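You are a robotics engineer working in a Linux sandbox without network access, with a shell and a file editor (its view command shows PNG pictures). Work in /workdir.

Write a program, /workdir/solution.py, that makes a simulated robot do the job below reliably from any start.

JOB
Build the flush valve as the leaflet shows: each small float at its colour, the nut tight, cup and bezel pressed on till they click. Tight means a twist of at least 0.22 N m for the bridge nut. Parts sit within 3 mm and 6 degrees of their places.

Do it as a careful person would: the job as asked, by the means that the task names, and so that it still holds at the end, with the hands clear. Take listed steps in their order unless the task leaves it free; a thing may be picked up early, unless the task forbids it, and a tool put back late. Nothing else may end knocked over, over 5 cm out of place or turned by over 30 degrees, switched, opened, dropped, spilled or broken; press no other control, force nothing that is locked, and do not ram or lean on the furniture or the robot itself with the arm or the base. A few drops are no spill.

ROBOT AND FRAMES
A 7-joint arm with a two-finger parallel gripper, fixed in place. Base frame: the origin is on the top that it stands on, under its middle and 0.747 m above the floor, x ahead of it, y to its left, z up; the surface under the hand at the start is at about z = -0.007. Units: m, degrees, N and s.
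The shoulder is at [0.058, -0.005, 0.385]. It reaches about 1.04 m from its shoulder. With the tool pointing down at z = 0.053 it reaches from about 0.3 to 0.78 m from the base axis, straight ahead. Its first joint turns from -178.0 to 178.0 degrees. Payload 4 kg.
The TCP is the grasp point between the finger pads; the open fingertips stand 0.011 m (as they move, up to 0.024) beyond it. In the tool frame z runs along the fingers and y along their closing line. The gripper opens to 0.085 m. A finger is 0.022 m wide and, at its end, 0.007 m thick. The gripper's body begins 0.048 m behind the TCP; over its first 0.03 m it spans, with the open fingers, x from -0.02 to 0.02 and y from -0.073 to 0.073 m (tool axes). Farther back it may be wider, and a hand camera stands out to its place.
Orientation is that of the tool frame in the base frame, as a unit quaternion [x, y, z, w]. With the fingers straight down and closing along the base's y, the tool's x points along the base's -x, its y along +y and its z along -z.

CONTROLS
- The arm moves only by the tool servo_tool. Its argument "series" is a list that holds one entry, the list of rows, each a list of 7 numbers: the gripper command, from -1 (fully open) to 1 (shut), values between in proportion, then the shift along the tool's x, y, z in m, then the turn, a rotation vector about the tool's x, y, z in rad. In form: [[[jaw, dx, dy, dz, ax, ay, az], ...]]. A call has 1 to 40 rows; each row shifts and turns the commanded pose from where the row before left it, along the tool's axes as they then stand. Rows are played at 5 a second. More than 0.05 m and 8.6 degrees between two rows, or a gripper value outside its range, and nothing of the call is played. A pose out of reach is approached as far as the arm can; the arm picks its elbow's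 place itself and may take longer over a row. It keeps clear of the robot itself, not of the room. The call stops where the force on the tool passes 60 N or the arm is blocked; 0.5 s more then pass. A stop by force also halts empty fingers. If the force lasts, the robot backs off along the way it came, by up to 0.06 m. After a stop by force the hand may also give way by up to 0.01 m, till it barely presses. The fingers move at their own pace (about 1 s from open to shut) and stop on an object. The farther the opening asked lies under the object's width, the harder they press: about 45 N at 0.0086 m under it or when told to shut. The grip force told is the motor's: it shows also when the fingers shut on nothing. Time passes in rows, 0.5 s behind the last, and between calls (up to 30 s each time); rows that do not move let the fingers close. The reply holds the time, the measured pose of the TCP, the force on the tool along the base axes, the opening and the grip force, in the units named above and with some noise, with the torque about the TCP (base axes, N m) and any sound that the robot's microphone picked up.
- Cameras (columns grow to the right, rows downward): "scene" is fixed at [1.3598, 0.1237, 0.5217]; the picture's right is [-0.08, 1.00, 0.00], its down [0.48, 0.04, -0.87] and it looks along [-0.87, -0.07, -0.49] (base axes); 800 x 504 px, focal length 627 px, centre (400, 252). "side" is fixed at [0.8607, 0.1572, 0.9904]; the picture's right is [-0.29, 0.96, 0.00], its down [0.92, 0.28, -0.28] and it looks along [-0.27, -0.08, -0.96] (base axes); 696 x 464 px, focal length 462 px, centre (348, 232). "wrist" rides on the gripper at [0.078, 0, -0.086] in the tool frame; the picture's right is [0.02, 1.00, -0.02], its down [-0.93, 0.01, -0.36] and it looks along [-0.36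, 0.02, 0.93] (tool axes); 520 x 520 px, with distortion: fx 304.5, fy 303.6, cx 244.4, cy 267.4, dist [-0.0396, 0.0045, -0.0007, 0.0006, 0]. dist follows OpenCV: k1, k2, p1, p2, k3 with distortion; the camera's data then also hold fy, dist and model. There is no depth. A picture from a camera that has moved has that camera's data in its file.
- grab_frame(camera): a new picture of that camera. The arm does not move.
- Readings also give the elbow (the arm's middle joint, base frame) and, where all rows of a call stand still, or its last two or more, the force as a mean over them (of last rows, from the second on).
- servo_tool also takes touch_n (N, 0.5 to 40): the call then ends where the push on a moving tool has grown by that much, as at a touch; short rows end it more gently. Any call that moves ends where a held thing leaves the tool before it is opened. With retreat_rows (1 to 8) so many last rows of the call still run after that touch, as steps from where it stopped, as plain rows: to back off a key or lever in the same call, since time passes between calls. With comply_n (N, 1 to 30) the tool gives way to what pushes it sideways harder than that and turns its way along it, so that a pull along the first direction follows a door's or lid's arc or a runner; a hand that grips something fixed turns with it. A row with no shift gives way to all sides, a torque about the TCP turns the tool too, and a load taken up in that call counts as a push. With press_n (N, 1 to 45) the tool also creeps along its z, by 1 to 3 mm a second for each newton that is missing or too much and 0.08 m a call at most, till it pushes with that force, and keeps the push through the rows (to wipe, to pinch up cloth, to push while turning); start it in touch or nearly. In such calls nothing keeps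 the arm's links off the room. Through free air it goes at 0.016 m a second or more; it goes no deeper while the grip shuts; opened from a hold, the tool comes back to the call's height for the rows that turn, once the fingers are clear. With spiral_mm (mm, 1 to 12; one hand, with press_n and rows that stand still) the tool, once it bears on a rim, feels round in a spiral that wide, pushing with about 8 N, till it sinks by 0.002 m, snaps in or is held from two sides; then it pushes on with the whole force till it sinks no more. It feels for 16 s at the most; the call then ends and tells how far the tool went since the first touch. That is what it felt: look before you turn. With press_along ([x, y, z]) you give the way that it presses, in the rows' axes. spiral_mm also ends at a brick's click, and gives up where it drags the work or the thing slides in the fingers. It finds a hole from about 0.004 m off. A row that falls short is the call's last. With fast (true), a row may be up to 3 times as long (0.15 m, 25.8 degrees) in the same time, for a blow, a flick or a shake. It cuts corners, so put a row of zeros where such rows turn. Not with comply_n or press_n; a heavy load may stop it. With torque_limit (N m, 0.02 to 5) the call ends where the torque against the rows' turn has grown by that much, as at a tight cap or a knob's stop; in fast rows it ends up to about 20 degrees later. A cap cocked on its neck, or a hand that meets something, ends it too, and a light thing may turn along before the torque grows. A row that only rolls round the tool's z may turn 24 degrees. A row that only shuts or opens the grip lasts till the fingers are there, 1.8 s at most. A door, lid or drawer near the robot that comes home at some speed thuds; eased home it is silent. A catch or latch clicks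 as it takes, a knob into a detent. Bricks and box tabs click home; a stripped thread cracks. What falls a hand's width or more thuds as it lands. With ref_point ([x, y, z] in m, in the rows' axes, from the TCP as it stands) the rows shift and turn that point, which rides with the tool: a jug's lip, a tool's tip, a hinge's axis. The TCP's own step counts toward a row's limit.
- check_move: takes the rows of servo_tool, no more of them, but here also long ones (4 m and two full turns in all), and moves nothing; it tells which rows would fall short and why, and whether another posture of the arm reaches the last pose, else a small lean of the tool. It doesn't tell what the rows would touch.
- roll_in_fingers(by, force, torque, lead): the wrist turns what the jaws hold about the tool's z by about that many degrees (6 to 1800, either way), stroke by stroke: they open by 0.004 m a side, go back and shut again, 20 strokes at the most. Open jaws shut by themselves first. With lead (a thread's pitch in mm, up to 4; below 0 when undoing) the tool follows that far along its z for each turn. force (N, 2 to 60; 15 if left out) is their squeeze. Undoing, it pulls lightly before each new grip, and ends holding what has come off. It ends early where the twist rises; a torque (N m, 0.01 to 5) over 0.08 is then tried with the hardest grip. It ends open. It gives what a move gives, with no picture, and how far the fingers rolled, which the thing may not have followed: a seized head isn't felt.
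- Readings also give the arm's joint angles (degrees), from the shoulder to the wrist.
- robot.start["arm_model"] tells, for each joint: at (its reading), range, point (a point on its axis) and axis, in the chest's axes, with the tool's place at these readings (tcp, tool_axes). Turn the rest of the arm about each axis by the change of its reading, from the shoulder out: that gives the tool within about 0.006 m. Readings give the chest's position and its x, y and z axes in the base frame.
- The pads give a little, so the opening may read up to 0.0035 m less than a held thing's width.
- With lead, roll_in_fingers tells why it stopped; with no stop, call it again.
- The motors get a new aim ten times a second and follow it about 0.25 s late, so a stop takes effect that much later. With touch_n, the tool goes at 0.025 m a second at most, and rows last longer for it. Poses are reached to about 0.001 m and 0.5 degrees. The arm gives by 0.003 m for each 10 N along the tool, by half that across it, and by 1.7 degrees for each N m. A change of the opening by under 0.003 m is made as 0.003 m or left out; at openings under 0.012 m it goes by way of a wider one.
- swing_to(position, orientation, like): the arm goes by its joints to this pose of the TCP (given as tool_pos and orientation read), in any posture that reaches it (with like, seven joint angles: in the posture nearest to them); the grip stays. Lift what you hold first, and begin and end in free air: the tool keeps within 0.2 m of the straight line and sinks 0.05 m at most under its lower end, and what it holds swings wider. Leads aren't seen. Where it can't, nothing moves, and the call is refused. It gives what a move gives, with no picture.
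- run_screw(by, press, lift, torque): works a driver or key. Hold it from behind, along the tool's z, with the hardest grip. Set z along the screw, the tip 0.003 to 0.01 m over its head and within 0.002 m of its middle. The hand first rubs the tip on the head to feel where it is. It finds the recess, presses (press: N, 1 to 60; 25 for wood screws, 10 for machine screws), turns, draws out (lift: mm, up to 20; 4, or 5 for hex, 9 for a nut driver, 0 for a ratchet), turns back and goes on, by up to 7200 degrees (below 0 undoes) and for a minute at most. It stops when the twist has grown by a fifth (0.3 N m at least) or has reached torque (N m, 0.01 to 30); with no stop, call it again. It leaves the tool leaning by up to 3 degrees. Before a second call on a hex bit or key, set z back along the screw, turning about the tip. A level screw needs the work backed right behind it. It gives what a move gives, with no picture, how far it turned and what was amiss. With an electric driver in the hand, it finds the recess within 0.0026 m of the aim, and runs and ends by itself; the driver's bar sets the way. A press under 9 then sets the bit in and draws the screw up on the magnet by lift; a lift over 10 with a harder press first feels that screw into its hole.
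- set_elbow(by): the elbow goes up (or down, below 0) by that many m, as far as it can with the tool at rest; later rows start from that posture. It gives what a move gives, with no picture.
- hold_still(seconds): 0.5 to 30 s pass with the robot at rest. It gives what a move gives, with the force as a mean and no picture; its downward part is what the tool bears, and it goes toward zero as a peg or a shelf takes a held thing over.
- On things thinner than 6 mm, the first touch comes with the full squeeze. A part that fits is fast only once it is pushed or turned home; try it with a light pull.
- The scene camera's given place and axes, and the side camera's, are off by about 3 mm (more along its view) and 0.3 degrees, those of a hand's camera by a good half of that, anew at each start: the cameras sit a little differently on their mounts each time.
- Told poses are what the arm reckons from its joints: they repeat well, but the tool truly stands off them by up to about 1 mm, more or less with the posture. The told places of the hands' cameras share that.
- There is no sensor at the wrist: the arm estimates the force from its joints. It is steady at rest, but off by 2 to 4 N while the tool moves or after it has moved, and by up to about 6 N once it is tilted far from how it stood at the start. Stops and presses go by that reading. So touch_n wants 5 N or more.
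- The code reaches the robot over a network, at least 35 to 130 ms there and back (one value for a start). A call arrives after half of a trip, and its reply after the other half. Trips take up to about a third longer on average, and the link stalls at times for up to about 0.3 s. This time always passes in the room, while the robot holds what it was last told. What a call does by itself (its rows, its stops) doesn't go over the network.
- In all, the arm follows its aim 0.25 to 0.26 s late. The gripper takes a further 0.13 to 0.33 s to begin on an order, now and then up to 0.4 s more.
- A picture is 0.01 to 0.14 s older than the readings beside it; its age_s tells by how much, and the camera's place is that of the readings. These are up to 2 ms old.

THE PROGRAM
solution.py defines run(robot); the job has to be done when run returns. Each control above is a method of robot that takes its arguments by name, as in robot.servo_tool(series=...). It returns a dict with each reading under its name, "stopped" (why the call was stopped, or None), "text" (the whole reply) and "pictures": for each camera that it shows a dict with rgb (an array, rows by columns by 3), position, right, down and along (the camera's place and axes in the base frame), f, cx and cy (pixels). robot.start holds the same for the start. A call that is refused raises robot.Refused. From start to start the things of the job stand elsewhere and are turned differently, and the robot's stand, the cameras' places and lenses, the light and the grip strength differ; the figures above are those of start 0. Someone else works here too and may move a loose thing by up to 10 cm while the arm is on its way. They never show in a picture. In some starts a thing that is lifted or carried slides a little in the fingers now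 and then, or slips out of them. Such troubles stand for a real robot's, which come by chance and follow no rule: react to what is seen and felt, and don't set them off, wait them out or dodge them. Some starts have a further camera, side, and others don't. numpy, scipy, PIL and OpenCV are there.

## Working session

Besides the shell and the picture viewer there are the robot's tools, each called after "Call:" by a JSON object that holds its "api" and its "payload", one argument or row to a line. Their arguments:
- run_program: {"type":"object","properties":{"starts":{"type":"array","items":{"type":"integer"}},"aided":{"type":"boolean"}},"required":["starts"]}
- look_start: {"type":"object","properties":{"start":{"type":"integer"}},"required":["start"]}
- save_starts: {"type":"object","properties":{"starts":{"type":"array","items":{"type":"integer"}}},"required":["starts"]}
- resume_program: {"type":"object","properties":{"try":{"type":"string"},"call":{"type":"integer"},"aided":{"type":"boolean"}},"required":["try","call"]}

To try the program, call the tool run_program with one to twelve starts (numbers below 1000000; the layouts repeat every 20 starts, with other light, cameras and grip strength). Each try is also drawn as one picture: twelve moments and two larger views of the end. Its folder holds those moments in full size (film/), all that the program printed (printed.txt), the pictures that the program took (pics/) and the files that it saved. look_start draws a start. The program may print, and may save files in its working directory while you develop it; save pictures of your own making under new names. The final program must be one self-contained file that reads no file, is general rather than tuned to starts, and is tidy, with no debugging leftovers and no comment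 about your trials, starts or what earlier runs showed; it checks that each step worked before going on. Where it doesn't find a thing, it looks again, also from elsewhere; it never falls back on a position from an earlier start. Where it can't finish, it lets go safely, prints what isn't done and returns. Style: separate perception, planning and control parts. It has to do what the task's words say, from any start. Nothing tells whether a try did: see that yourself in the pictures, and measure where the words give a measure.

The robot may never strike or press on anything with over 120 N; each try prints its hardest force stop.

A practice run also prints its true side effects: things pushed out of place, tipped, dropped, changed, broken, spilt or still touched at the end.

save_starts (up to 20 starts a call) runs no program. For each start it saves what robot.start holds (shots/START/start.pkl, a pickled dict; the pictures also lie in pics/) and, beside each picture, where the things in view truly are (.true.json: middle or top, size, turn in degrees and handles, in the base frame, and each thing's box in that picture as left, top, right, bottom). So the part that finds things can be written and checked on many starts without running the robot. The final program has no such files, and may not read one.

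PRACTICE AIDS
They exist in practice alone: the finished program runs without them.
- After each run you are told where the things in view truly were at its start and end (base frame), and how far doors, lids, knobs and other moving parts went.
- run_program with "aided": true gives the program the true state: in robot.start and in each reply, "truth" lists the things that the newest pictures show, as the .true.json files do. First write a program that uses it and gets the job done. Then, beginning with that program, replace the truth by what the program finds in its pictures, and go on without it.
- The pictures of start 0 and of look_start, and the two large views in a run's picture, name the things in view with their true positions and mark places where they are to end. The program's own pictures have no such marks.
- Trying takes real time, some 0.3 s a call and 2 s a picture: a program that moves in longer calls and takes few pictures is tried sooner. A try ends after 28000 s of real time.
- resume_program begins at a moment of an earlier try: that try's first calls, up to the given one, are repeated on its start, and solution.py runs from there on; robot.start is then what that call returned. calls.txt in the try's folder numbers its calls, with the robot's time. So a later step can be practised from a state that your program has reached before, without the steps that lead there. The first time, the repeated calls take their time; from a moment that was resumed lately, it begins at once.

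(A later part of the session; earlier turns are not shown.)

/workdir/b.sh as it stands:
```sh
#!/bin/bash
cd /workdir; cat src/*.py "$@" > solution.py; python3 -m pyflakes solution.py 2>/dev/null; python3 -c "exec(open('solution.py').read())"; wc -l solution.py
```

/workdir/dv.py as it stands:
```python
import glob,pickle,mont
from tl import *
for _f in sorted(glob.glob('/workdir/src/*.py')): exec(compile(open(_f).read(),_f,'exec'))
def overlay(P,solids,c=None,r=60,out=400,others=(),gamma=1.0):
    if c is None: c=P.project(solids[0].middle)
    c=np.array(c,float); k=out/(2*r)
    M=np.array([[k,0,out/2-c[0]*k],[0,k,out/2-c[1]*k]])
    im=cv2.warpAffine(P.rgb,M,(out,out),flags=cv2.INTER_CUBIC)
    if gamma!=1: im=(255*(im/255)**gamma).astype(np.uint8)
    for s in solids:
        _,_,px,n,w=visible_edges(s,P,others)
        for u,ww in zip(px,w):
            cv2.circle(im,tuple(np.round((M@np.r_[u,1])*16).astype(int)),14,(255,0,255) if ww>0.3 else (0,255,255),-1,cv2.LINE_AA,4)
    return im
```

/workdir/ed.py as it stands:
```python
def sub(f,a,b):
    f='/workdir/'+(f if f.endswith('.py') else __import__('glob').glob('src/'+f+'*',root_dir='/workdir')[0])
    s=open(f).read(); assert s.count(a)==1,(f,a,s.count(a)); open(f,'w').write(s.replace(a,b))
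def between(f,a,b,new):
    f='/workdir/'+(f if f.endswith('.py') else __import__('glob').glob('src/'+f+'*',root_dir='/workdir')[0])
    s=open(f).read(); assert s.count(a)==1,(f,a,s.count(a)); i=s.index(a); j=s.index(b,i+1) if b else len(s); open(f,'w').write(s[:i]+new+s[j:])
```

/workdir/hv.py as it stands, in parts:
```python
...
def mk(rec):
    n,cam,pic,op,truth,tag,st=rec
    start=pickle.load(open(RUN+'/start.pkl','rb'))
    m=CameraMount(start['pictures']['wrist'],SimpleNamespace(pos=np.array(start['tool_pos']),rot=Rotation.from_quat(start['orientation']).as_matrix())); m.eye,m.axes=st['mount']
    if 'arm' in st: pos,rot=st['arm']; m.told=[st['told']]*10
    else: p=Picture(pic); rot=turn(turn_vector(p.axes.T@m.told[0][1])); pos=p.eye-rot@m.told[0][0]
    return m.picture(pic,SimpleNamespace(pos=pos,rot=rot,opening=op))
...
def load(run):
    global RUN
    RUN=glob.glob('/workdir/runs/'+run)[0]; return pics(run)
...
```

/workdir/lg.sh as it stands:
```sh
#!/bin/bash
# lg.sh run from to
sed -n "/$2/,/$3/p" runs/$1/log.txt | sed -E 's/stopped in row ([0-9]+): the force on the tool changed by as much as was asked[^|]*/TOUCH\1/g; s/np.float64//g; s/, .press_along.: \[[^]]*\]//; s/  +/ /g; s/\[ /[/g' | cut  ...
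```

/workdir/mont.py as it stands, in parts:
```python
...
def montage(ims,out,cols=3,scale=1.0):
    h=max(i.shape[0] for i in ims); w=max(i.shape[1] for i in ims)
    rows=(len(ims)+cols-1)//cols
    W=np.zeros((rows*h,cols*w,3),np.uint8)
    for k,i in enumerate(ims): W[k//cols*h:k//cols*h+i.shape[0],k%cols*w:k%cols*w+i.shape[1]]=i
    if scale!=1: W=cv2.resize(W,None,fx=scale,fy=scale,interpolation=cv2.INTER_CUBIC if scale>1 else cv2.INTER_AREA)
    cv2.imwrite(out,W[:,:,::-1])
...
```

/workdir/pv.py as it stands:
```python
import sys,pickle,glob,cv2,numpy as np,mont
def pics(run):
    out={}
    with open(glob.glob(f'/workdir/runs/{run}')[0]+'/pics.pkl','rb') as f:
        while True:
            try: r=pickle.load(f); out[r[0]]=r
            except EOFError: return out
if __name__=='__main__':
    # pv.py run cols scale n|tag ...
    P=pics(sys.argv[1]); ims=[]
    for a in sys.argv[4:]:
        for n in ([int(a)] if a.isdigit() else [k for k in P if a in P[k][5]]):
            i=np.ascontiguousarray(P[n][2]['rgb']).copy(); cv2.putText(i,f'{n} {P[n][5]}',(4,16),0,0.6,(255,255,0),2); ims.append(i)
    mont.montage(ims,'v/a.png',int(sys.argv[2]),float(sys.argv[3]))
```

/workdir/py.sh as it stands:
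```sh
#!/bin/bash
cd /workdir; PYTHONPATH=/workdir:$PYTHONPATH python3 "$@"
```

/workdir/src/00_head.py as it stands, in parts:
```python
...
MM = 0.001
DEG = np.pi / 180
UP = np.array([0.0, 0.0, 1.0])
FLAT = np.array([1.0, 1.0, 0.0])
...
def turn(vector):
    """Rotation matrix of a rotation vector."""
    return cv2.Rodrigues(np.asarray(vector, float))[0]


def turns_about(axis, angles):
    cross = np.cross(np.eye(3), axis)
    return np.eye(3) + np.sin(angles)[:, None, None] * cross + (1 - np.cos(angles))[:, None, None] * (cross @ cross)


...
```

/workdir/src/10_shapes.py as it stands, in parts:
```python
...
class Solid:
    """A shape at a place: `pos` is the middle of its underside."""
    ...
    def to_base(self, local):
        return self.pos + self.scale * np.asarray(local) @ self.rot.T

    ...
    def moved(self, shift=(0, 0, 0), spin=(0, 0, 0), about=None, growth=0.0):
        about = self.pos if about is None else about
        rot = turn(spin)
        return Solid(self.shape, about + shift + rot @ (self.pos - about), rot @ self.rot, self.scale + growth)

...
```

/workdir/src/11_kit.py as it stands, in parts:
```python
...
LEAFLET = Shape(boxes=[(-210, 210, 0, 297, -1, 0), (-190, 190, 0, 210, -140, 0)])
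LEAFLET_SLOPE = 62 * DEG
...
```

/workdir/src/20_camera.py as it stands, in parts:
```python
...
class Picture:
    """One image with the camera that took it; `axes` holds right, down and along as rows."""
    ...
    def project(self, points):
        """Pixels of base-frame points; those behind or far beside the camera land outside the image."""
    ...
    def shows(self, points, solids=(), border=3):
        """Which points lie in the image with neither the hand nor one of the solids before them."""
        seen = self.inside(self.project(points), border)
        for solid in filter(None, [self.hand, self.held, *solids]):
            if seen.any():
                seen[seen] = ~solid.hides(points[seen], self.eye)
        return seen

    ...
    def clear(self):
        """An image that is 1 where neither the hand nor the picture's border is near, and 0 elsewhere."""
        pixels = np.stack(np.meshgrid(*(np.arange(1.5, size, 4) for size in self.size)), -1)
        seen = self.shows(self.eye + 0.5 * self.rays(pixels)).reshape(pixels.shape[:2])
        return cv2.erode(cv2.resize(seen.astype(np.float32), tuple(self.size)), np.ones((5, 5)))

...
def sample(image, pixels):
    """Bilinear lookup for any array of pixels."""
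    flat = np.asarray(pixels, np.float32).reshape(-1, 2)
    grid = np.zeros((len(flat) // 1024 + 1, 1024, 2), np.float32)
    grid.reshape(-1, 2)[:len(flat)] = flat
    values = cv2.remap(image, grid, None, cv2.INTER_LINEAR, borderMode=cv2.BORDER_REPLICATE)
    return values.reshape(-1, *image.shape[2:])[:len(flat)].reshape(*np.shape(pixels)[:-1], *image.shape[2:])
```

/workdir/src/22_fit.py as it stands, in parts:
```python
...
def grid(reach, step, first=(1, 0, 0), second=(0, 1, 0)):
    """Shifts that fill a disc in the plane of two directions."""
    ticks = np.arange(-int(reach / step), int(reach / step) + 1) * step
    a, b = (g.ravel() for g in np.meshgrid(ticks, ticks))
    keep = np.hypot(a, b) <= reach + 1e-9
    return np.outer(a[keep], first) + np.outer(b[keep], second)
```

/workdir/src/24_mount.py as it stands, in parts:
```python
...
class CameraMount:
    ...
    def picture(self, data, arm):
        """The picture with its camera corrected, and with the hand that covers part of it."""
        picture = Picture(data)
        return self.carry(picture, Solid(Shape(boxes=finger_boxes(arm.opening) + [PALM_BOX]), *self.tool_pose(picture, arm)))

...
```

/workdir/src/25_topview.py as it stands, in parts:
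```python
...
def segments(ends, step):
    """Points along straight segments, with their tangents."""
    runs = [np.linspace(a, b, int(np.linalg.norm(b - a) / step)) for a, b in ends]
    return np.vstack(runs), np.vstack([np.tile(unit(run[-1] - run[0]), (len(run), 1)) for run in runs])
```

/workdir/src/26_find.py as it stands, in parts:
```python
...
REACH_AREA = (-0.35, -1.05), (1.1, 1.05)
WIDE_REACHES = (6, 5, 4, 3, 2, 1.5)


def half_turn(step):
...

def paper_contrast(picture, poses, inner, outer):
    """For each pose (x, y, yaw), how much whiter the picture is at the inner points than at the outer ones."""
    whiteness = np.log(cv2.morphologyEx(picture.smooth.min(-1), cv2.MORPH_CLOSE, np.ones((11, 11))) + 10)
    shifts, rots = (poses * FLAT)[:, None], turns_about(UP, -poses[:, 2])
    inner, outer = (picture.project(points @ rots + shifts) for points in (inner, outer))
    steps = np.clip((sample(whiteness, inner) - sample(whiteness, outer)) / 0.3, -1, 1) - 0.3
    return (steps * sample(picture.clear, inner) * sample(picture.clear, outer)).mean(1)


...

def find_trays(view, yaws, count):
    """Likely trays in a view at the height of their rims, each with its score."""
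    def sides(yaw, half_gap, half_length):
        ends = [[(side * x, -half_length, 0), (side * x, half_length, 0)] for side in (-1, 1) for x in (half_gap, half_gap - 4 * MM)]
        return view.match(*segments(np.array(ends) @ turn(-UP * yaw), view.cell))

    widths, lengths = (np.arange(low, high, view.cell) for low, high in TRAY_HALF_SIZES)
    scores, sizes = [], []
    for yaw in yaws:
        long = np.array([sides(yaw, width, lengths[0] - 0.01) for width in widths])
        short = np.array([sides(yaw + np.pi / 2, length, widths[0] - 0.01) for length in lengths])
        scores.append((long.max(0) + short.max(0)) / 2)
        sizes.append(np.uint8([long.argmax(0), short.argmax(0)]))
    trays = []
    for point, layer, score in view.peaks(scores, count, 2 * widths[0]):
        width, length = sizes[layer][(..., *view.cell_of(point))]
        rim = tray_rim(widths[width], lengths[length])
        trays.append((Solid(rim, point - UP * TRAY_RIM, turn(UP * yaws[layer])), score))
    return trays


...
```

View /workdir/v/a.png

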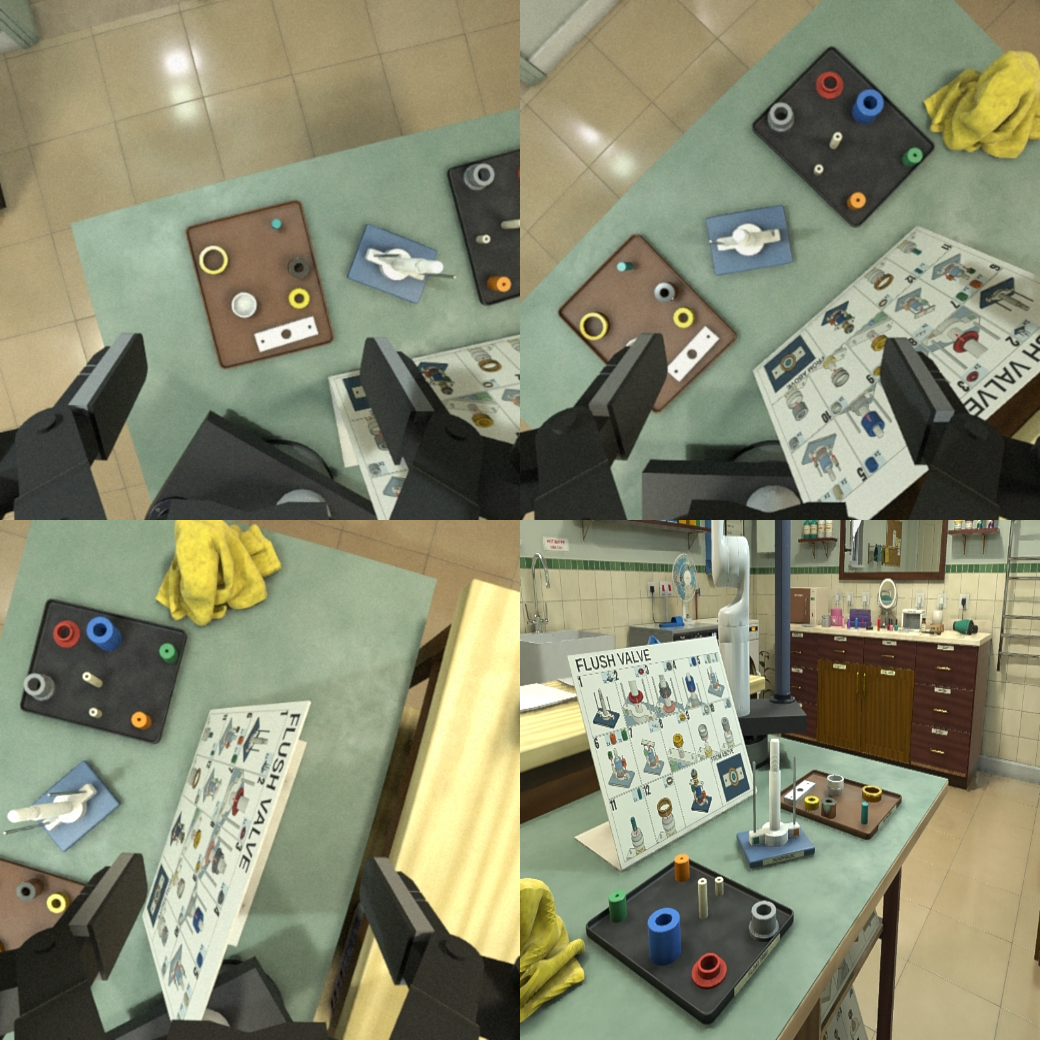

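```bash
cd /workdir && cat > l1.py <<'EOF'
from hv import *
import hv,os
def stages(pictures, table_z, nkeep=150):
    sheet = Solid(LEAFLET, UP * (table_z + 2 * MM), turn((LEAFLET_SLOPE, 0, 0)))
    (left, right), (bottom, top), _ = LEAFLET.boxes[0]
    corners = np.array([(left, bottom, 0), (right, bottom, 0), (right, top, 0), (left, top, 0)])
    sides = [(a + (b - a) / 8, b + (a - b) / 8) for a, b in zip(corners, np.roll(corners, -1, 0))]
    border, tangents = segments(sides, 0.05)
    poses = np.vstack([grid(0.8, 0.04) + (0.3, 0, yaw) for yaw in np.arange(0, 360, 10) * DEG])
    nudges = np.vstack([grid(1, 0.5) + UP * yaw for yaw in np.linspace(-4, 4, 5)])
    out=[]
    for margin in (40 * MM, 25 * MM, 14 * MM, 8 * MM, 4 * MM):
        inner, outer = (sheet.to_base(border + side * margin * np.cross(tangents, UP)) for side in (-1, 1))
        each=[paper_contrast(picture, poses, inner, outer) for picture in pictures]
        scores = sum(each)
        best = poses[np.argsort(-scores)[:nkeep]]
        out.append((best[0],scores.max(),[round(float(e[scores.argmax()]),2) for e in each]))
        poses = (best[:, None] + margin * nudges).reshape(-1, 3)
    return out,sheet.moved(best[0] * FLAT, best[0] * UP),corners
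for run in sys.argv[1:]:
    R=load(run); ks=[k for k in R if R[k][5].startswith('overview')]; sc=[k for k in R if R[k][1]=='scene'][0]
    P=[mk(R[k]) for k in ks]+[Picture(R[sc][2])]
    z0=R[sc][6]['table_z']; z1=R[max(R)][6]['table_z']
    for z in (z0,z1):
        out,s,c=stages(P,z)
        print(run,'z %.1f'%(z/MM),[round(float(o[1]),2) for o in out],out[-1][2],(out[-1][0]*[1,1,1/DEG]).round(3))
    if len(sys.argv)==2:
        ims=[]
        for p in P:
            im=p.rgb.copy(); pts,_=segments(list(zip(c,np.roll(c,-1,0))),0.01)
            for u in p.project(s.to_base(pts)): cv2.circle(im,tuple(u.round().astype(int)),1,(255,0,255),-1)
            ims.append(cv2.resize(im,(520,520)))
        mont.montage(ims,'v/a.png',2,1)
EOF
./py.sh l1.py 026_start17 026_start7 019_start1 019_start8 016_start3 016_start6 014_start2 014_start4 014_start5 013_start16; ./py.sh l1.py 026_start18
```

```text
026_start17 z -2.3 [0.91, 0.9, 1.23, 1.21, 1.1] [0.06, 0.33, 0.09, 0.62] [  0.424  -0.079 136.104]
026_start17 z -0.4 [0.91, 0.92, 1.17, 1.22, 1.1] [0.07, 0.35, 0.1, 0.58] [  0.424  -0.079 136.218]
026_start7 z -7.1 [1.45, 1.27, 1.48, 1.4, 0.98] [0.29, 0.04, 0.0, 0.19, 0.47] [ 0.272  0.384 91.291]
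026_start7 z -7.3 [1.44, 1.27, 1.47, 1.4, 0.97] [0.29, 0.07, 0.0, 0.03, 0.57] [ 0.268  0.388 91.918]
019_start1 z -1.0 [1.47, 1.53, 1.44, 1.33, 1.06] [0.27, 0.31, 0.01, -0.1, 0.57] [  0.452  -0.286 122.437]
019_start1 z 0.4 [1.52, 1.58, 1.52, 1.28, 0.93] [0.27, 0.31, 0.0, -0.11, 0.45] [  0.452  -0.286 121.948]
019_start8 z -12.0 [0.78, 0.84, 1.09, 0.98, 0.65] [0.19, 0.36, 0.01, 0.1] [  0.383  -0.18  137.907]
019_start8 z -9.7 [0.84, 0.85, 1.04, 0.97, 0.8] [0.22, 0.35, -0.0, 0.23] [  0.38   -0.177 138.938]
016_start3 z -2.9 [0.94, 1.17, 1.19, 1.07, 0.81] [0.39, -0.09, -0.0, 0.17, 0.33] [  0.403   0.253 176.646]
016_start3 z -0.9 [0.9, 1.13, 1.17, 1.09, 0.8] [0.36, -0.08, 0.0, 0.17, 0.34] [  0.404   0.252 176.562]
016_start6 z -8.3 [1.31, 1.5, 1.33, 1.14, 0.87] [0.29, 0.09, 0.02, 0.09, 0.37] [ 0.247 -0.352 95.531]
016_start6 z -8.7 [1.31, 1.5, 1.33, 1.15, 0.82] [0.29, 0.09, 0.02, 0.09, 0.32] [ 0.247 -0.352 95.531]
014_start2 z -2.1 [1.22, 1.36, 1.47, 1.27, 0.69] [0.11, 0.37, 0.14, 0.08] [  0.389  -0.053 139.542]
014_start2 z -2.1 [1.22, 1.36, 1.47, 1.27, 0.69] [0.1, 0.37, 0.15, 0.07] [  0.388  -0.053 139.885]
014_start4 z -0.0 [1.18, 1.21, 1.05, 0.98, 0.62] [0.02, 0.13, 0.08, 0.38] [  0.4    -0.112 142.865]
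014_start4 z 0.6 [1.17, 1.2, 1.03, 0.99, 0.63] [0.02, 0.13, 0.08, 0.39] [  0.4    -0.112 142.865]
014_start5 z -3.6 [0.77, 0.98, 0.94, 1.02, 0.91] [0.24, 0.16, 0.0, 0.52] [  0.378  -0.153 131.749]
014_start5 z -4.0 [0.77, 0.96, 0.94, 1.03, 0.92] [0.24, 0.15, 0.0, 0.53] [  0.378  -0.153 131.719]
013_start16 z -6.4 [1.18, 1.25, 1.3, 1.22, 1.04] [0.27, 0.05, 0.0, 0.21, 0.52] [ 0.256  0.427 94.125]
013_start16 z -5.0 [1.22, 1.27, 1.29, 1.14, 1.05] [0.29, 0.06, 0.0, 0.17, 0.54] [ 0.256  0.427 94.24 ]
026_start18 z -7.0 [0.94, 1.14, 0.86, 0.54, 0.04] [-0.05, -0.1, -0.03, 0.22] [  0.382  -0.12  131.979]
026_start18 z -6.7 [0.94, 1.14, 0.87, 0.56, 0.04] [-0.05, -0.09, -0.03, 0.22] [  0.382  -0.12  131.979]
```

View /workdir/v/a.png

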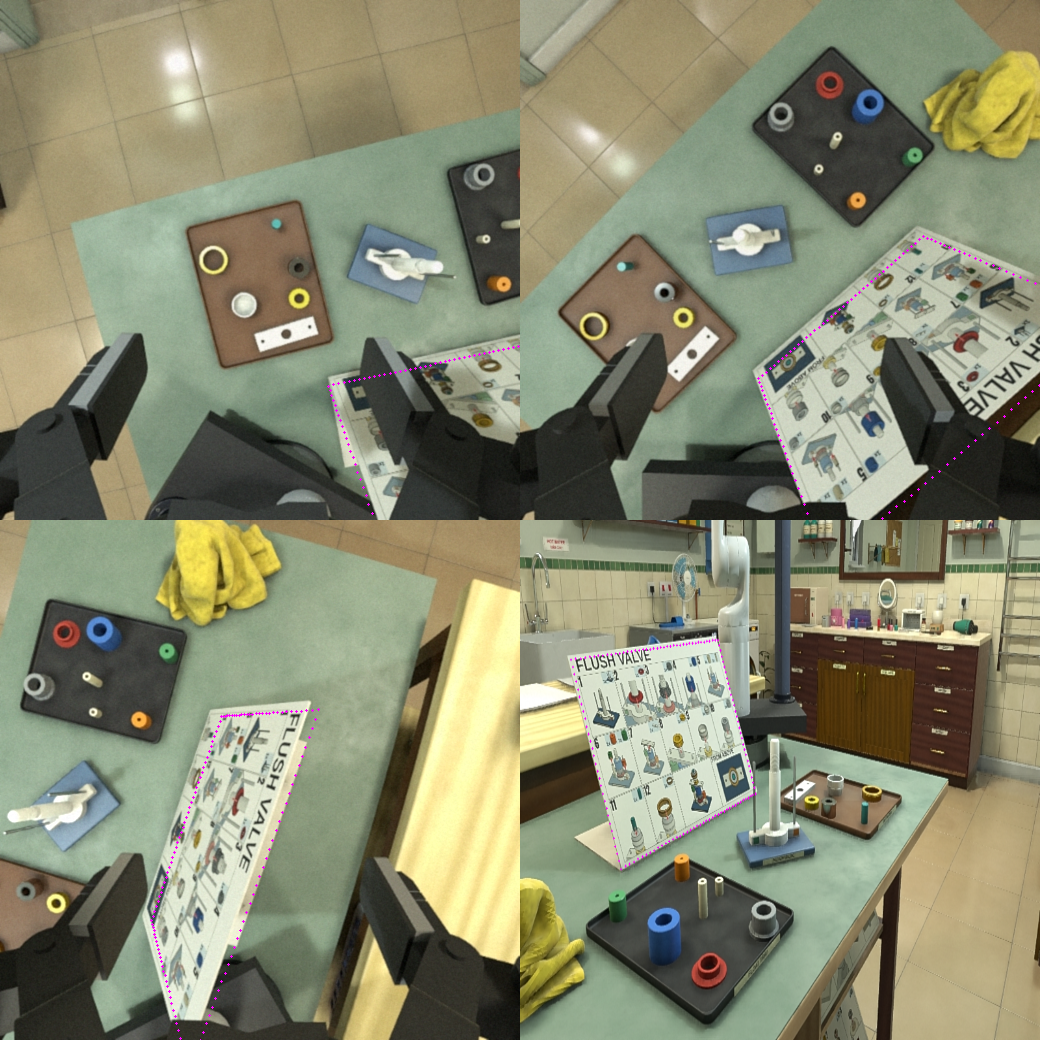

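```bash
cd /workdir && sed -i 's/for margin in (40 \* MM, 25 \* MM, 14 \* MM, 8 \* MM, 4 \* MM):/for margin in np.array([40, 25, 16, 12, 9, 6, 4]) * MM:/; s/(best\[:, None\] + margin \* nudges)/(best[:, None] + 1.0*margin * nudges)/; s/grid(1, 0.5) + UP/grid(1.5, 0.6) + UP/' l1.py && time ./py.sh l1.py 026_start18 026_start17 026_start7 019_start1 019_start8 016_start3 016_start6 014_start2 014_start4 014_start5 013_start16 | grep -v "^$" | awk 'NR%2==1'
```

```text
026_start18 z -7.0 [0.94, 1.14, 0.96, 0.88, 0.69, 0.23, 0.06] [-0.04, -0.08, -0.03, 0.22] [  0.382  -0.119 132.177]
026_start17 z -2.3 [0.91, 0.97, 1.19, 1.26, 1.22, 1.18, 1.09] [0.06, 0.34, 0.09, 0.6] [  0.424  -0.079 136.104]
026_start7 z -7.1 [1.45, 1.53, 1.58, 1.47, 1.39, 1.26, 1.05] [0.36, 0.07, 0.0, 0.05, 0.58] [ 0.27   0.388 91.833]
019_start1 z -1.0 [1.47, 1.55, 1.57, 1.39, 1.32, 1.28, 1.09] [0.29, 0.31, 0.0, -0.08, 0.56] [  0.453  -0.286 122.177]
019_start8 z -12.0 [0.78, 0.9, 1.13, 1.05, 1.02, 0.97, 0.67] [0.22, 0.34, -0.01, 0.12] [  0.381  -0.177 138.365]
016_start3 z -2.9 [0.94, 1.1, 1.25, 1.11, 1.07, 0.95, 0.78] [0.39, -0.09, -0.0, 0.17, 0.3] [  0.405   0.254 176.73 ]
016_start6 z -8.3 [1.31, 1.51, 1.53, 1.28, 1.2, 1.07, 0.83] [0.27, 0.1, 0.01, 0.06, 0.4] [ 0.246 -0.351 95.959]
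014_start2 z -2.1 [1.22, 1.38, 1.48, 1.5, 1.43, 0.92, 0.71] [0.1, 0.37, 0.17, 0.07] [  0.388  -0.052 139.687]
014_start4 z -0.0 [1.18, 1.25, 1.19, 1.17, 1.03, 0.83, 0.68] [-0.06, -0.04, 0.2, 0.59] [  0.392  -0.116 145.47 ]
014_start5 z -3.6 [0.77, 0.95, 0.96, 0.94, 1.01, 1.02, 0.93] [0.26, 0.18, 0.0, 0.49] [  0.379  -0.155 131.635]
013_start16 z -6.4 [1.18, 1.28, 1.35, 1.33, 1.25, 1.18, 1.07] [0.28, 0.06, 0.0, 0.2, 0.52] [ 0.256  0.428 94.125]
real	0m34.893s
user	0m35.555s
sys	0m2.000s
```

```bash
cd /workdir && cat > l2.py <<'EOF'
from hv import *
from scipy.optimize import differential_evolution
R=load(sys.argv[1]); ks=[k for k in R if R[k][5].startswith('overview')]; sc=[k for k in R if R[k][1]=='scene'][0]
P=[mk(R[k]) for k in ks]+[Picture(R[sc][2])]; z=R[max(R)][6]['table_z']
print([v for k,v in R[max(R)][4].items() if 'leaf' in k])
(left, right), (bottom, top), _ = LEAFLET.boxes[0]
corners = np.array([(left, bottom, 0), (right, bottom, 0), (right, top, 0), (left, top, 0)])
sides = [(a + (b - a) / 8, b + (a - b) / 8) for a, b in zip(corners, np.roll(corners, -1, 0))]
border, tangents = segments(sides, 0.05)
c=np.array([float(a) for a in sys.argv[2:5]])*[1,1,DEG]
poses=np.vstack([grid(0.04,0.003)+c+UP*y*DEG for y in np.arange(-6,6.1,1)])
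for slope in (56,59,62,65,68,71):
  for scale in (0.96,1,1.04):
    sheet = Solid(LEAFLET, UP * (z + 2 * MM), turn((slope*DEG, 0, 0)),scale)
    inner, outer = (sheet.to_base(border + side * 0.005 * np.cross(tangents, UP)) for side in (-1, 1))
    each=[paper_contrast(p, poses, inner, outer) for p in P]; s=sum(each)
    print(slope,scale,round(float(s.max()),2),[round(float(e[s.argmax()]),2) for e in each],(poses[s.argmax()]*[1,1,1/DEG]).round(3))
EOF
./py.sh l2.py 026_start18 0.382 -0.12 132
```

```text
[{'name': 'flush valve leaflet', 'centre': [0.33, -0.174, 0.125], 'size': [0.42, 0.193, 0.265], 'yaw': 133.0, 'tilt': 0, 'foot_top_z': [-0.008, 0.258]}]
56 0.96 -0.03 [-0.03, -0.02, 0.09, -0.07] [  0.394  -0.123 138.   ]
56 1 0.21 [-0.0, 0.11, 0.22, -0.12] [  0.403  -0.111 133.   ]
56 1.04 0.23 [0.05, 0.13, 0.09, -0.04] [  0.397  -0.105 133.   ]
59 0.96 -0.02 [-0.02, -0.08, -0.02, 0.1] [  0.376  -0.105 132.   ]
59 1 0.4 [-0.0, 0.2, 0.22, -0.02] [  0.403  -0.111 132.   ]
59 1.04 0.56 [0.08, 0.13, 0.23, 0.12] [  0.397  -0.108 132.   ]
62 0.96 0.05 [-0.02, 0.01, -0.04, 0.09] [  0.367  -0.114 132.   ]
62 1 0.09 [-0.0, 0.19, 0.07, -0.16] [  0.4    -0.111 132.   ]
62 1.04 0.66 [-0.04, 0.06, 0.12, 0.52] [  0.382  -0.117 134.   ]
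65 0.96 -0.1 [-0.06, -0.02, 0.01, -0.03] [  0.409  -0.132 127.   ]
65 1 0.3 [-0.06, 0.05, -0.01, 0.32] [  0.4    -0.126 128.   ]
65 1.04 0.35 [-0.02, 0.09, 0.13, 0.15] [  0.379  -0.126 132.   ]
68 0.96 -0.09 [0.05, -0.09, -0.07, 0.02] [  0.352  -0.129 126.   ]
68 1 0.27 [-0.11, 0.03, -0.06, 0.41] [  0.388  -0.126 130.   ]
68 1.04 0.06 [0.01, 0.06, -0.09, 0.08] [  0.376  -0.126 132.   ]
71 0.96 0.01 [-0.04, -0.08, -0.11, 0.25] [  0.376  -0.108 135.   ]
71 1 -0.08 [-0.04, 0.03, -0.08, 0.02] [  0.376  -0.126 131.   ]
71 1.04 -0.08 [-0.02, 0.01, -0.09, 0.03] [  0.379  -0.129 132.   ]
```

```bash
cd /workdir && cat > /tmp/t.py <<'EOF'
from hv import *
R=load('026_start18'); sc=[k for k in R if R[k][1]=='scene'][0]
print({k:v for k,v in R[sc][2].items() if k!='rgb'})
import collections
C=collections.Counter()
for f in sorted(glob.glob('shots/*/start.pkl')):
    s=pickle.load(open(f,'rb'))
    for c,p in s['pictures'].items(): C[(c,p.get('model'),p['rgb'].shape)]+=1
print(C)
ks=[k for k in R if R[k][5].startswith('overview')]
P=[mk(R[k]) for k in ks]+[Picture(R[sc][2])]
s=Solid(LEAFLET, UP * (-0.005), turn((LEAFLET_SLOPE, 0, 0))).moved((0.4006,-0.108,0),UP*133*DEG)
(left, right), (bottom, top), _ = LEAFLET.boxes[0]
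c = np.array([(left, bottom, 0), (right, bottom, 0), (right, top, 0), (left, top, 0)])
ims=[]
for p in P[1:]:
    im=p.rgb.copy(); pts,_=segments(list(zip(c,np.roll(c,-1,0))),0.01)
    for u in p.project(s.to_base(pts)): cv2.circle(im,tuple(u.round().astype(int)),1,(255,0,255),-1)
    ims.append(cv2.resize(im,(520,520)))
mont.montage(ims,'v/a.png',3,0.9)
EOF
./py.sh /tmp/t.py
```

```text
{'position': array([ 1.3707, -0.0802,  0.3531]), 'right': array([0.1626, 0.9867, 0.    ]), 'down': array([ 0.2779, -0.0458, -0.9595]), 'along': array([-0.9468,  0.156 , -0.2816]), 'f': 645.3, 'cx': 400.0, 'cy': 252.0, 'age_s': 0.053}
Counter({('scene', None, (504, 800, 3)): 40, ('wrist', 'radial', (520, 520, 3)): 40, ('side', None, (464, 696, 3)): 40})
```

View /workdir/v/a.png

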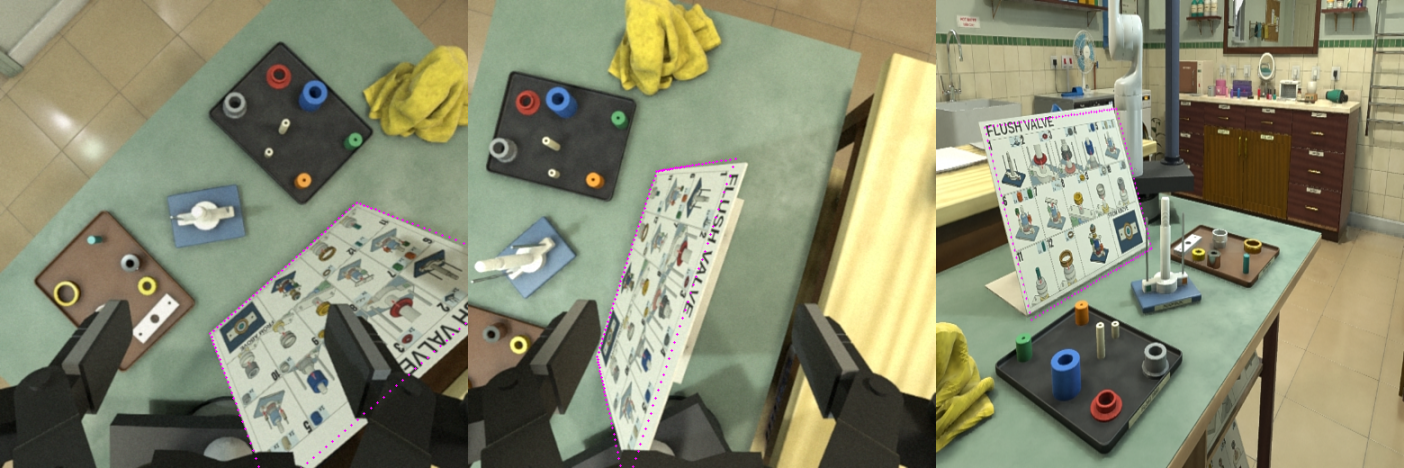

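```bash
cd /workdir && cat > /tmp/e.py <<'EOF'
from ed import *
between('26','def paper_contrast','def find_trays','''def paper_contrast(picture, poses, border, outward, margin):
    """For each pose (x, y, yaw) of a border, how much whiter the picture is just inside it than just outside."""
    whiteness = np.log(cv2.morphologyEx(picture.smooth.min(-1), cv2.MORPH_CLOSE, np.ones((11, 11))) + 10)
    margin = margin if picture.hand else max(margin, FIXED_CAMERA_ERROR)
    shifts, rots = (poses * FLAT)[:, None], turns_about(UP, -poses[:, 2])
    inner, outer = (picture.project((border + side * margin * outward) @ rots + shifts) for side in (-1, 1))
    steps = np.clip((sample(whiteness, inner) - sample(whiteness, outer)) / 0.3, -1, 1) - 0.3
    return (steps * sample(picture.clear, inner) * sample(picture.clear, outer)).mean(1)


def find_leaflet(pictures, table_z):
    """The sloping leaflet, or None. The best of many poses are narrowed down to where its border shows."""
    sheet = Solid(LEAFLET, UP * (table_z + 2 * MM), turn((LEAFLET_SLOPE, 0, 0)))
    (left, right), (bottom, top), _ = LEAFLET.boxes[0]
    corners = sheet.to_base([(left, bottom, 0), (right, bottom, 0), (right, top, 0), (left, top, 0)])
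    sides = [(a + (b - a) / 8, b + (a - b) / 8) for a, b in zip(corners, np.roll(corners, -1, 0))]
    border, tangents = segments(sides, 0.05)
    outward = np.cross(tangents, sheet.axis)
    poses = np.vstack([grid(0.8, 0.04) + (0.3, 0, yaw) for yaw in np.arange(0, 360, 10) * DEG])
    nudges = np.vstack([grid(1, 0.5) + UP * yaw for yaw in np.linspace(-4, 4, 5)])
    for margin in np.array([40, 25, 16, 10, 7, 5]) * MM:
        scores = sum(paper_contrast(picture, poses, border, outward, margin) for picture in pictures)
        best = poses[np.argsort(-scores)[:150]]
        poses = (best[:, None] + margin * nudges).reshape(-1, 3)
    return sheet.moved(best[0] * FLAT, best[0] * UP) if scores.max() > 0.2 else None


''')
sub('26','WIDE_REACHES = (6, 5, 4, 3, 2, 1.5)\n','WIDE_REACHES = (6, 5, 4, 3, 2, 1.5)\nFIXED_CAMERA_ERROR = 18 * MM\n')
EOF
./py.sh /tmp/e.py; cat > l3.py <<'EOF'
from hv import *
import os
_pc=paper_contrast; last={}
def pc(p,*a):
    r=_pc(p,*a); last[id(p)]=r; return r
find_leaflet.__globals__['paper_contrast']=pc
for run in sys.argv[1:]:
    run=os.path.basename(run)
    try: R=load(run); sc=[k for k in R if R[k][1]=='scene'][0]
    except Exception: continue
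    ks=[k for k in R if R[k][5].startswith('overview')]
    P=[mk(R[k]) for k in ks]+[Picture(R[sc][2])]; last.clear()
    s=find_leaflet(P,R[sc][6]['table_z']); t=R[max(R)][4].get('flush valve leaflet'); tot=sum(last.values())
    if s is None or t is None: print(run,s and 'found',round(float(tot.max()),2)); continue
    d=turn(-UP*t['yaw']*DEG)@(s.pos-t['centre'])
    print(run,'%.2f'%tot.max(),(d[:2]/MM).round(),round((s.yaw/DEG-t['yaw']+180)%360-180,1))
EOF
./py.sh l3.py runs/026* runs/019* runs/014* runs/016_start6 runs/013_start16 runs/010*
```

```text
026_start17 1.06 [  2. -96.] 0.5
026_start18 0.89 [  1. -96.] -0.3
026_start7 1.23 [ -5. -97.] -0.8
019_start1 1.11 [  2. -96.] -0.3
019_start17 1.08 [  3. -97.] 0.5
019_start7 1.20 [ -4. -97.] -0.9
019_start8 0.96 [  1. -96.] 0.3
014_start2 1.39 [ -2. -97.] -0.5
014_start3 0.96 [ -0. -95.] -0.7
014_start4 1.10 [  1. -95.] 0.0
014_start5 0.85 [ -2. -96.] -0.5
016_start6 1.07 [  2. -95.] 0.4
013_start16 1.10 [ -4. -97.] 0.2Traceback (most recent call last):
  File "/workdir/l3.py", line 13, in <module>
    s=find_leaflet(P,R[sc][6]['table_z']); t=R[max(R)][4].get('flush valve leaflet'); tot=sum(last.values())
                     ~~~~~^^^
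IndexError: tuple index out of range
```

```bash
cd /workdir && python3 rs.py 019_start7 41 1
```

```text
2131 solution.py
```

Call:
{"api": "resume_program", "payload": {
  "try": "019_start7",
  "call": 41,
  "aided": true
}}

```text
start 7: the program ran to its end; ended at 193 s after 44 calls; force stops 0; side effects: none; picture: runs/027_start7/film.png
truly, at the start (base frame, m): flush valve body middle [0.41, 0.316, 0.072], turned -116.0 degrees; valve seal middle [0.518, -0.009, 0.003], turned 84.0 degrees; valve piston middle [0.453, -0.002, 0.009], turned 104.0 degrees; main float middle [0.512, 0.116, 0.015], turned 36.0 degrees; long float stop middle [0.547, 0.526, 0.018], turned 164.0 degrees; half flush float middle [0.36, 0.028, 0.01], turned 132.0 degrees; short float stop middle [0.437, 0.124, 0.006], turned 113.0 degrees; full flush float middle [0.371, 0.12, 0.01], turned -8.0 degrees; valve bridge middle [0.368, 0.611, 0.001], turned -112.0 degrees; ring button middle [0.471, 0.523, 0.009], turned -145.0 degrees; centre button middle [0.405, 0.075, 0.013], turned 52.0 degrees; bridge nut middle [0.412, 0.516, 0.003], turned -106.0 degrees; button cup middle [0.453, 0.618, 0.011], turned 16.0 degrees; button bezel middle [0.54, 0.601, 0.004], turned -91.0 degrees; flush valve leaflet middle [0.175, 0.385, 0.125], turned 92.0 degrees; button tray middle [0.468, 0.581, -0.002], turned 70.0 degrees
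truly, at the end (base frame, m): flush valve body middle [0.41, 0.316, 0.072], turned -116.0 degrees; valve seal middle [0.41, 0.316, 0.029], turned -146.0 degrees; valve piston middle [0.453, -0.002, 0.009], turned 104.0 degrees; main float middle [0.512, 0.116, 0.015], turned 36.0 degrees; long float stop middle [0.547, 0.526, 0.018], turned 164.0 degrees; half flush float middle [0.36, 0.028, 0.01], turned 132.0 degrees; short float stop middle [0.437, 0.124, 0.006], turned 113.0 degrees; full flush float middle [0.371, 0.12, 0.01], turned -8.0 degrees; valve bridge middle [0.368, 0.611, 0.001], turned -112.0 degrees; ring button middle [0.471, 0.523, 0.009], turned -145.0 degrees; centre button middle [0.405, 0.075, 0.013], turned 52.0 degrees; bridge nut middle [0.412, 0.516, 0.003], turned -106.0 degrees; button cup middle [0.453, 0.618, 0.011], turned 16.0 degrees; button bezel middle [0.54, 0.601, 0.004], turned -91.0 degrees; float tray middle [0.438, 0.053, -0.002], turned 84.0 degrees; flush valve leaflet middle [0.175, 0.385, 0.125], turned 92.0 degrees
valve seal: there is no room for the hand #4; trying again
fitted valve seal 42
```

```bash
cd /workdir && ./lg.sh 027_start7 "=====" "on post" 150 | head -50; ./lg.sh 019_start7 "#36 " "#44 " 150
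```

```text
===== valve seal cpu 0
 #1 servo p [397.5 294.6 193.1] e [-0.6 -0.2 -0.1] F [1.8 1. -0.9] Mz 0.1 w 85.3/0 
travel n=98 cost 0.7 tilt 10 gap 0 q [-0. 46. -56. 106. 41. 45. 32.]
 #2 picture search valve seal t=119
 #3 servo p [442. 229.4 183. ] e [0. 0. 0.] F [2.2 0.2 -1.3] Mz 0.22 w 85.3/0 
travel n=97 cost 0.5 tilt 20 gap 0 q [-18. 48. -56. 112. 39. 32. 33.]
 #4 picture search valve seal t=122
parts seen 4 known 13 missing [] []
FAILED there is no room for the hand
 #5 servo p [382.4 187.8 206.2] e [-0.2 0.6 0.5] F [2.5 0.6 -0.1] Mz 0.07 w 85.3/0 
travel n=88 cost 0.4 tilt 0 gap 0 q [-5. 36. -50. 116. 38. 46. 22.]
 #6 picture search valve seal t=128
 #7 servo p [373.4 210.4 193.7] e [0.4 1.3 0.5] F [2. 2. 1.5] Mz 0.0 w 85.3/0 
travel n=100 cost 0.9 tilt 10 gap 0 q [37. 26. -6. 121. 23. 32. -92.]
 #8 picture search valve seal t=134
parts seen 7 known 13 missing [] [('valve seal', 'TRUE d[0.4 1.8 -4.6] tilt 23')]
 #9 servo p [401.8 217.4 114.6] e [0.1 0.1 0.3] F [1.7 0.7 -1. ] Mz 0.12 w 85.3/0 
travel n=2 cost 12.2 tilt 8 gap 6 q [41. 43. 11. 107. -8. 38. -147.]
 #10 servo p [401.8 217.5 114.6] e [0.1 0.2 0.3] F [1.7 0.6 -1.2] Mz 0.11 w 46.4/0 
 #11 picture pick valve seal t=144
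parts seen 4 known 13 missing [] [('valve seal', 'TRUE d[0.3 2.2 -4.6] tilt 23')]
bodyinview 0.27 sup 0.61 shown 180
 #12 servo p [401.6 217.3 55.9] e [-0.1 -0. 0. ] F [1.1 0.7 0.4] Mz 0.03 w 46.4/0 
 #13 picture pick valve seal t=146
parts seen 3 known 13 missing [] [('valve seal', 'TRUE d[0.4 2.5 -4.4] tilt 23')]
 #14 servo p [401.6 217.4 56.2] e [-0.3 0.4 0.3] F [1.1 0.7 0.4] Mz 0.02 w 46.4/0 
 #15 servo touch_n=9 p [401.9 218. 33.4] e [0. 1. -0.1] F [1.4 1.6 -0.6] Mz 0.07 w 46.4/0 
 #16 servo p [402. 217.6 33.7] e [0. 0. 0.] F [1.3 0.3 0.3] Mz 0.05 w 31.7/3 stopped in row 1: the held thing left the tool; the commanded pose is now
 #17 picture close_on valve seal t=152
 #18 servo p [402.4 218.1 113.7] e [0.4 0.5 0.2] F [1. 0.8 -2.1] Mz 0.01 w 31.7/3 
 #19 picture pick valve seal t=154
hold True sup 0.47/0.38 SLID [-0.71 -1.22 -1.15] -0.1 TRUE d[0.4 2.2 -3.2] tilt 27
 #20 servo p [375.4 258.8 255.4] e [0. 0. 0.] F [1.8 -0.1 0. ] Mz 0.17 w 31.3/1 
 #21 servo p [372.3 259.4 203.5] e [-0.6 -0.6 -1.1] F [2.4 -0.2 0.2] Mz 0.22 w 31.3/2 
travel n=40 cost 3.8 tilt 30 gap 0 q [-25. 49. -65. 124. 44. 23. 28.]
 #22 servo p [372.4 259.4 203.8] e [-0.5 -0.6 -0.8] F [2.2 -0.3 0.2] Mz 0.21 w 31.3/2 
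 #23 picture put valve seal t=165
hold True sup 0.49/0.38 TRUE d[-0.5 -0.4 -2. ] tilt 5
body 1 [-0.24 -0.58 -0.2 ] [0.41 -0.03 0.01 0. ] sup 0.85
 #24 servo p [451.9 263.3 203.9] e [-0.9 -1. -0.7] F [1.3 2.6 -0.7] Mz 0.14 w 31.3/2 
 #25 picture put valve seal t=167
hold True sup 0.42/0.38 TRUE d[0. -0.1 -2.1] tilt 5
body 1 [0.27 -0.57 -0.19] [0.28 -0.02 -0.01 0. ] sup 0.83
body 2 [0.04 -0.44 -0.61] [0.4 -0.05 0. 0.01] sup 0.83
 #26 servo p [410.1 311.3 204.5] e [-0. -0.5 -0.1] F [1.2 1.8 0.4] Mz 0.12 w 31.3/2 
 #27 servo touch_n=7 p [409.7 311.1 188.9] e [-0.4 -0.7 -0.7] F [1.4 1.2 1.1] Mz 0.23 w 31.3/2 
felt True part at [-1. 0.3 172.6]
 #28 picture insert valve seal t=170
hold True sup 0.49/0.38 TRUE d[0.2 -0.1 -2.1] tilt 5
body 3 [-0.02 0.03 -0.61] [0.01 -0.05 -0. 0. ] sup 0.84
 #36 hold_ seconds=2 p [485.8 97.6 199.2] e [0. 0.1 -0.1] F [2.6 0.5 -0.1] Mz 0.02 w 31.7/0 
FAILED it slipped out of the fingers
 #37 servo p [483.9 68.3 205.4] e [-0.1 0.3 -0.3] F [0.2 2.9 -2.1] Mz 0.08 w 31.7/0 
travel n=102 cost 0.5 tilt 0 gap 0 q [-17. 37. -39. 105. 30. 48. 53.]
 #38 servo p [483.9 68.2 205.4] e [-0.1 0.2 -0.3] F [0.3 3. -2.1] Mz 0.08 w 85.3/0 
 #39 picture search valve seal t=104
 #40 servo p [500. 128.6 205.5] e [0.1 -0.1 -0.2] F [2.1 1.5 -0.9] Mz 0.02 w 85.3/0 
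travel n=100 cost 1.0 tilt 0 gap 0 q [24. 34. 11. 101. -9. 46. -98.]
 #41 picture search valve seal t=110
parts seen 7 known 13 missing [] []
FAILED there is no room for the hand
 #42 servo p [519.9 -39.5 205.3] e [0.2 -0.2 -0.4] F [1.5 1.7 -1. ] Mz 0.17 w 85.3/0 
travel n=103 cost 0.7 tilt 0 gap 0 q [-30. 40. -39. 99. 31. 51. 68.]
 #43 picture search valve seal t=120
 #44 servo p [514.6 19.4 205.5] e [0.6 -0.1 -0.2] F [1.3 1.1 0.6] Mz 0.01 w 85.3/0 
```

```bash
cd /workdir && ./b.sh dbg.py
```

```text
2114 solution.py
```

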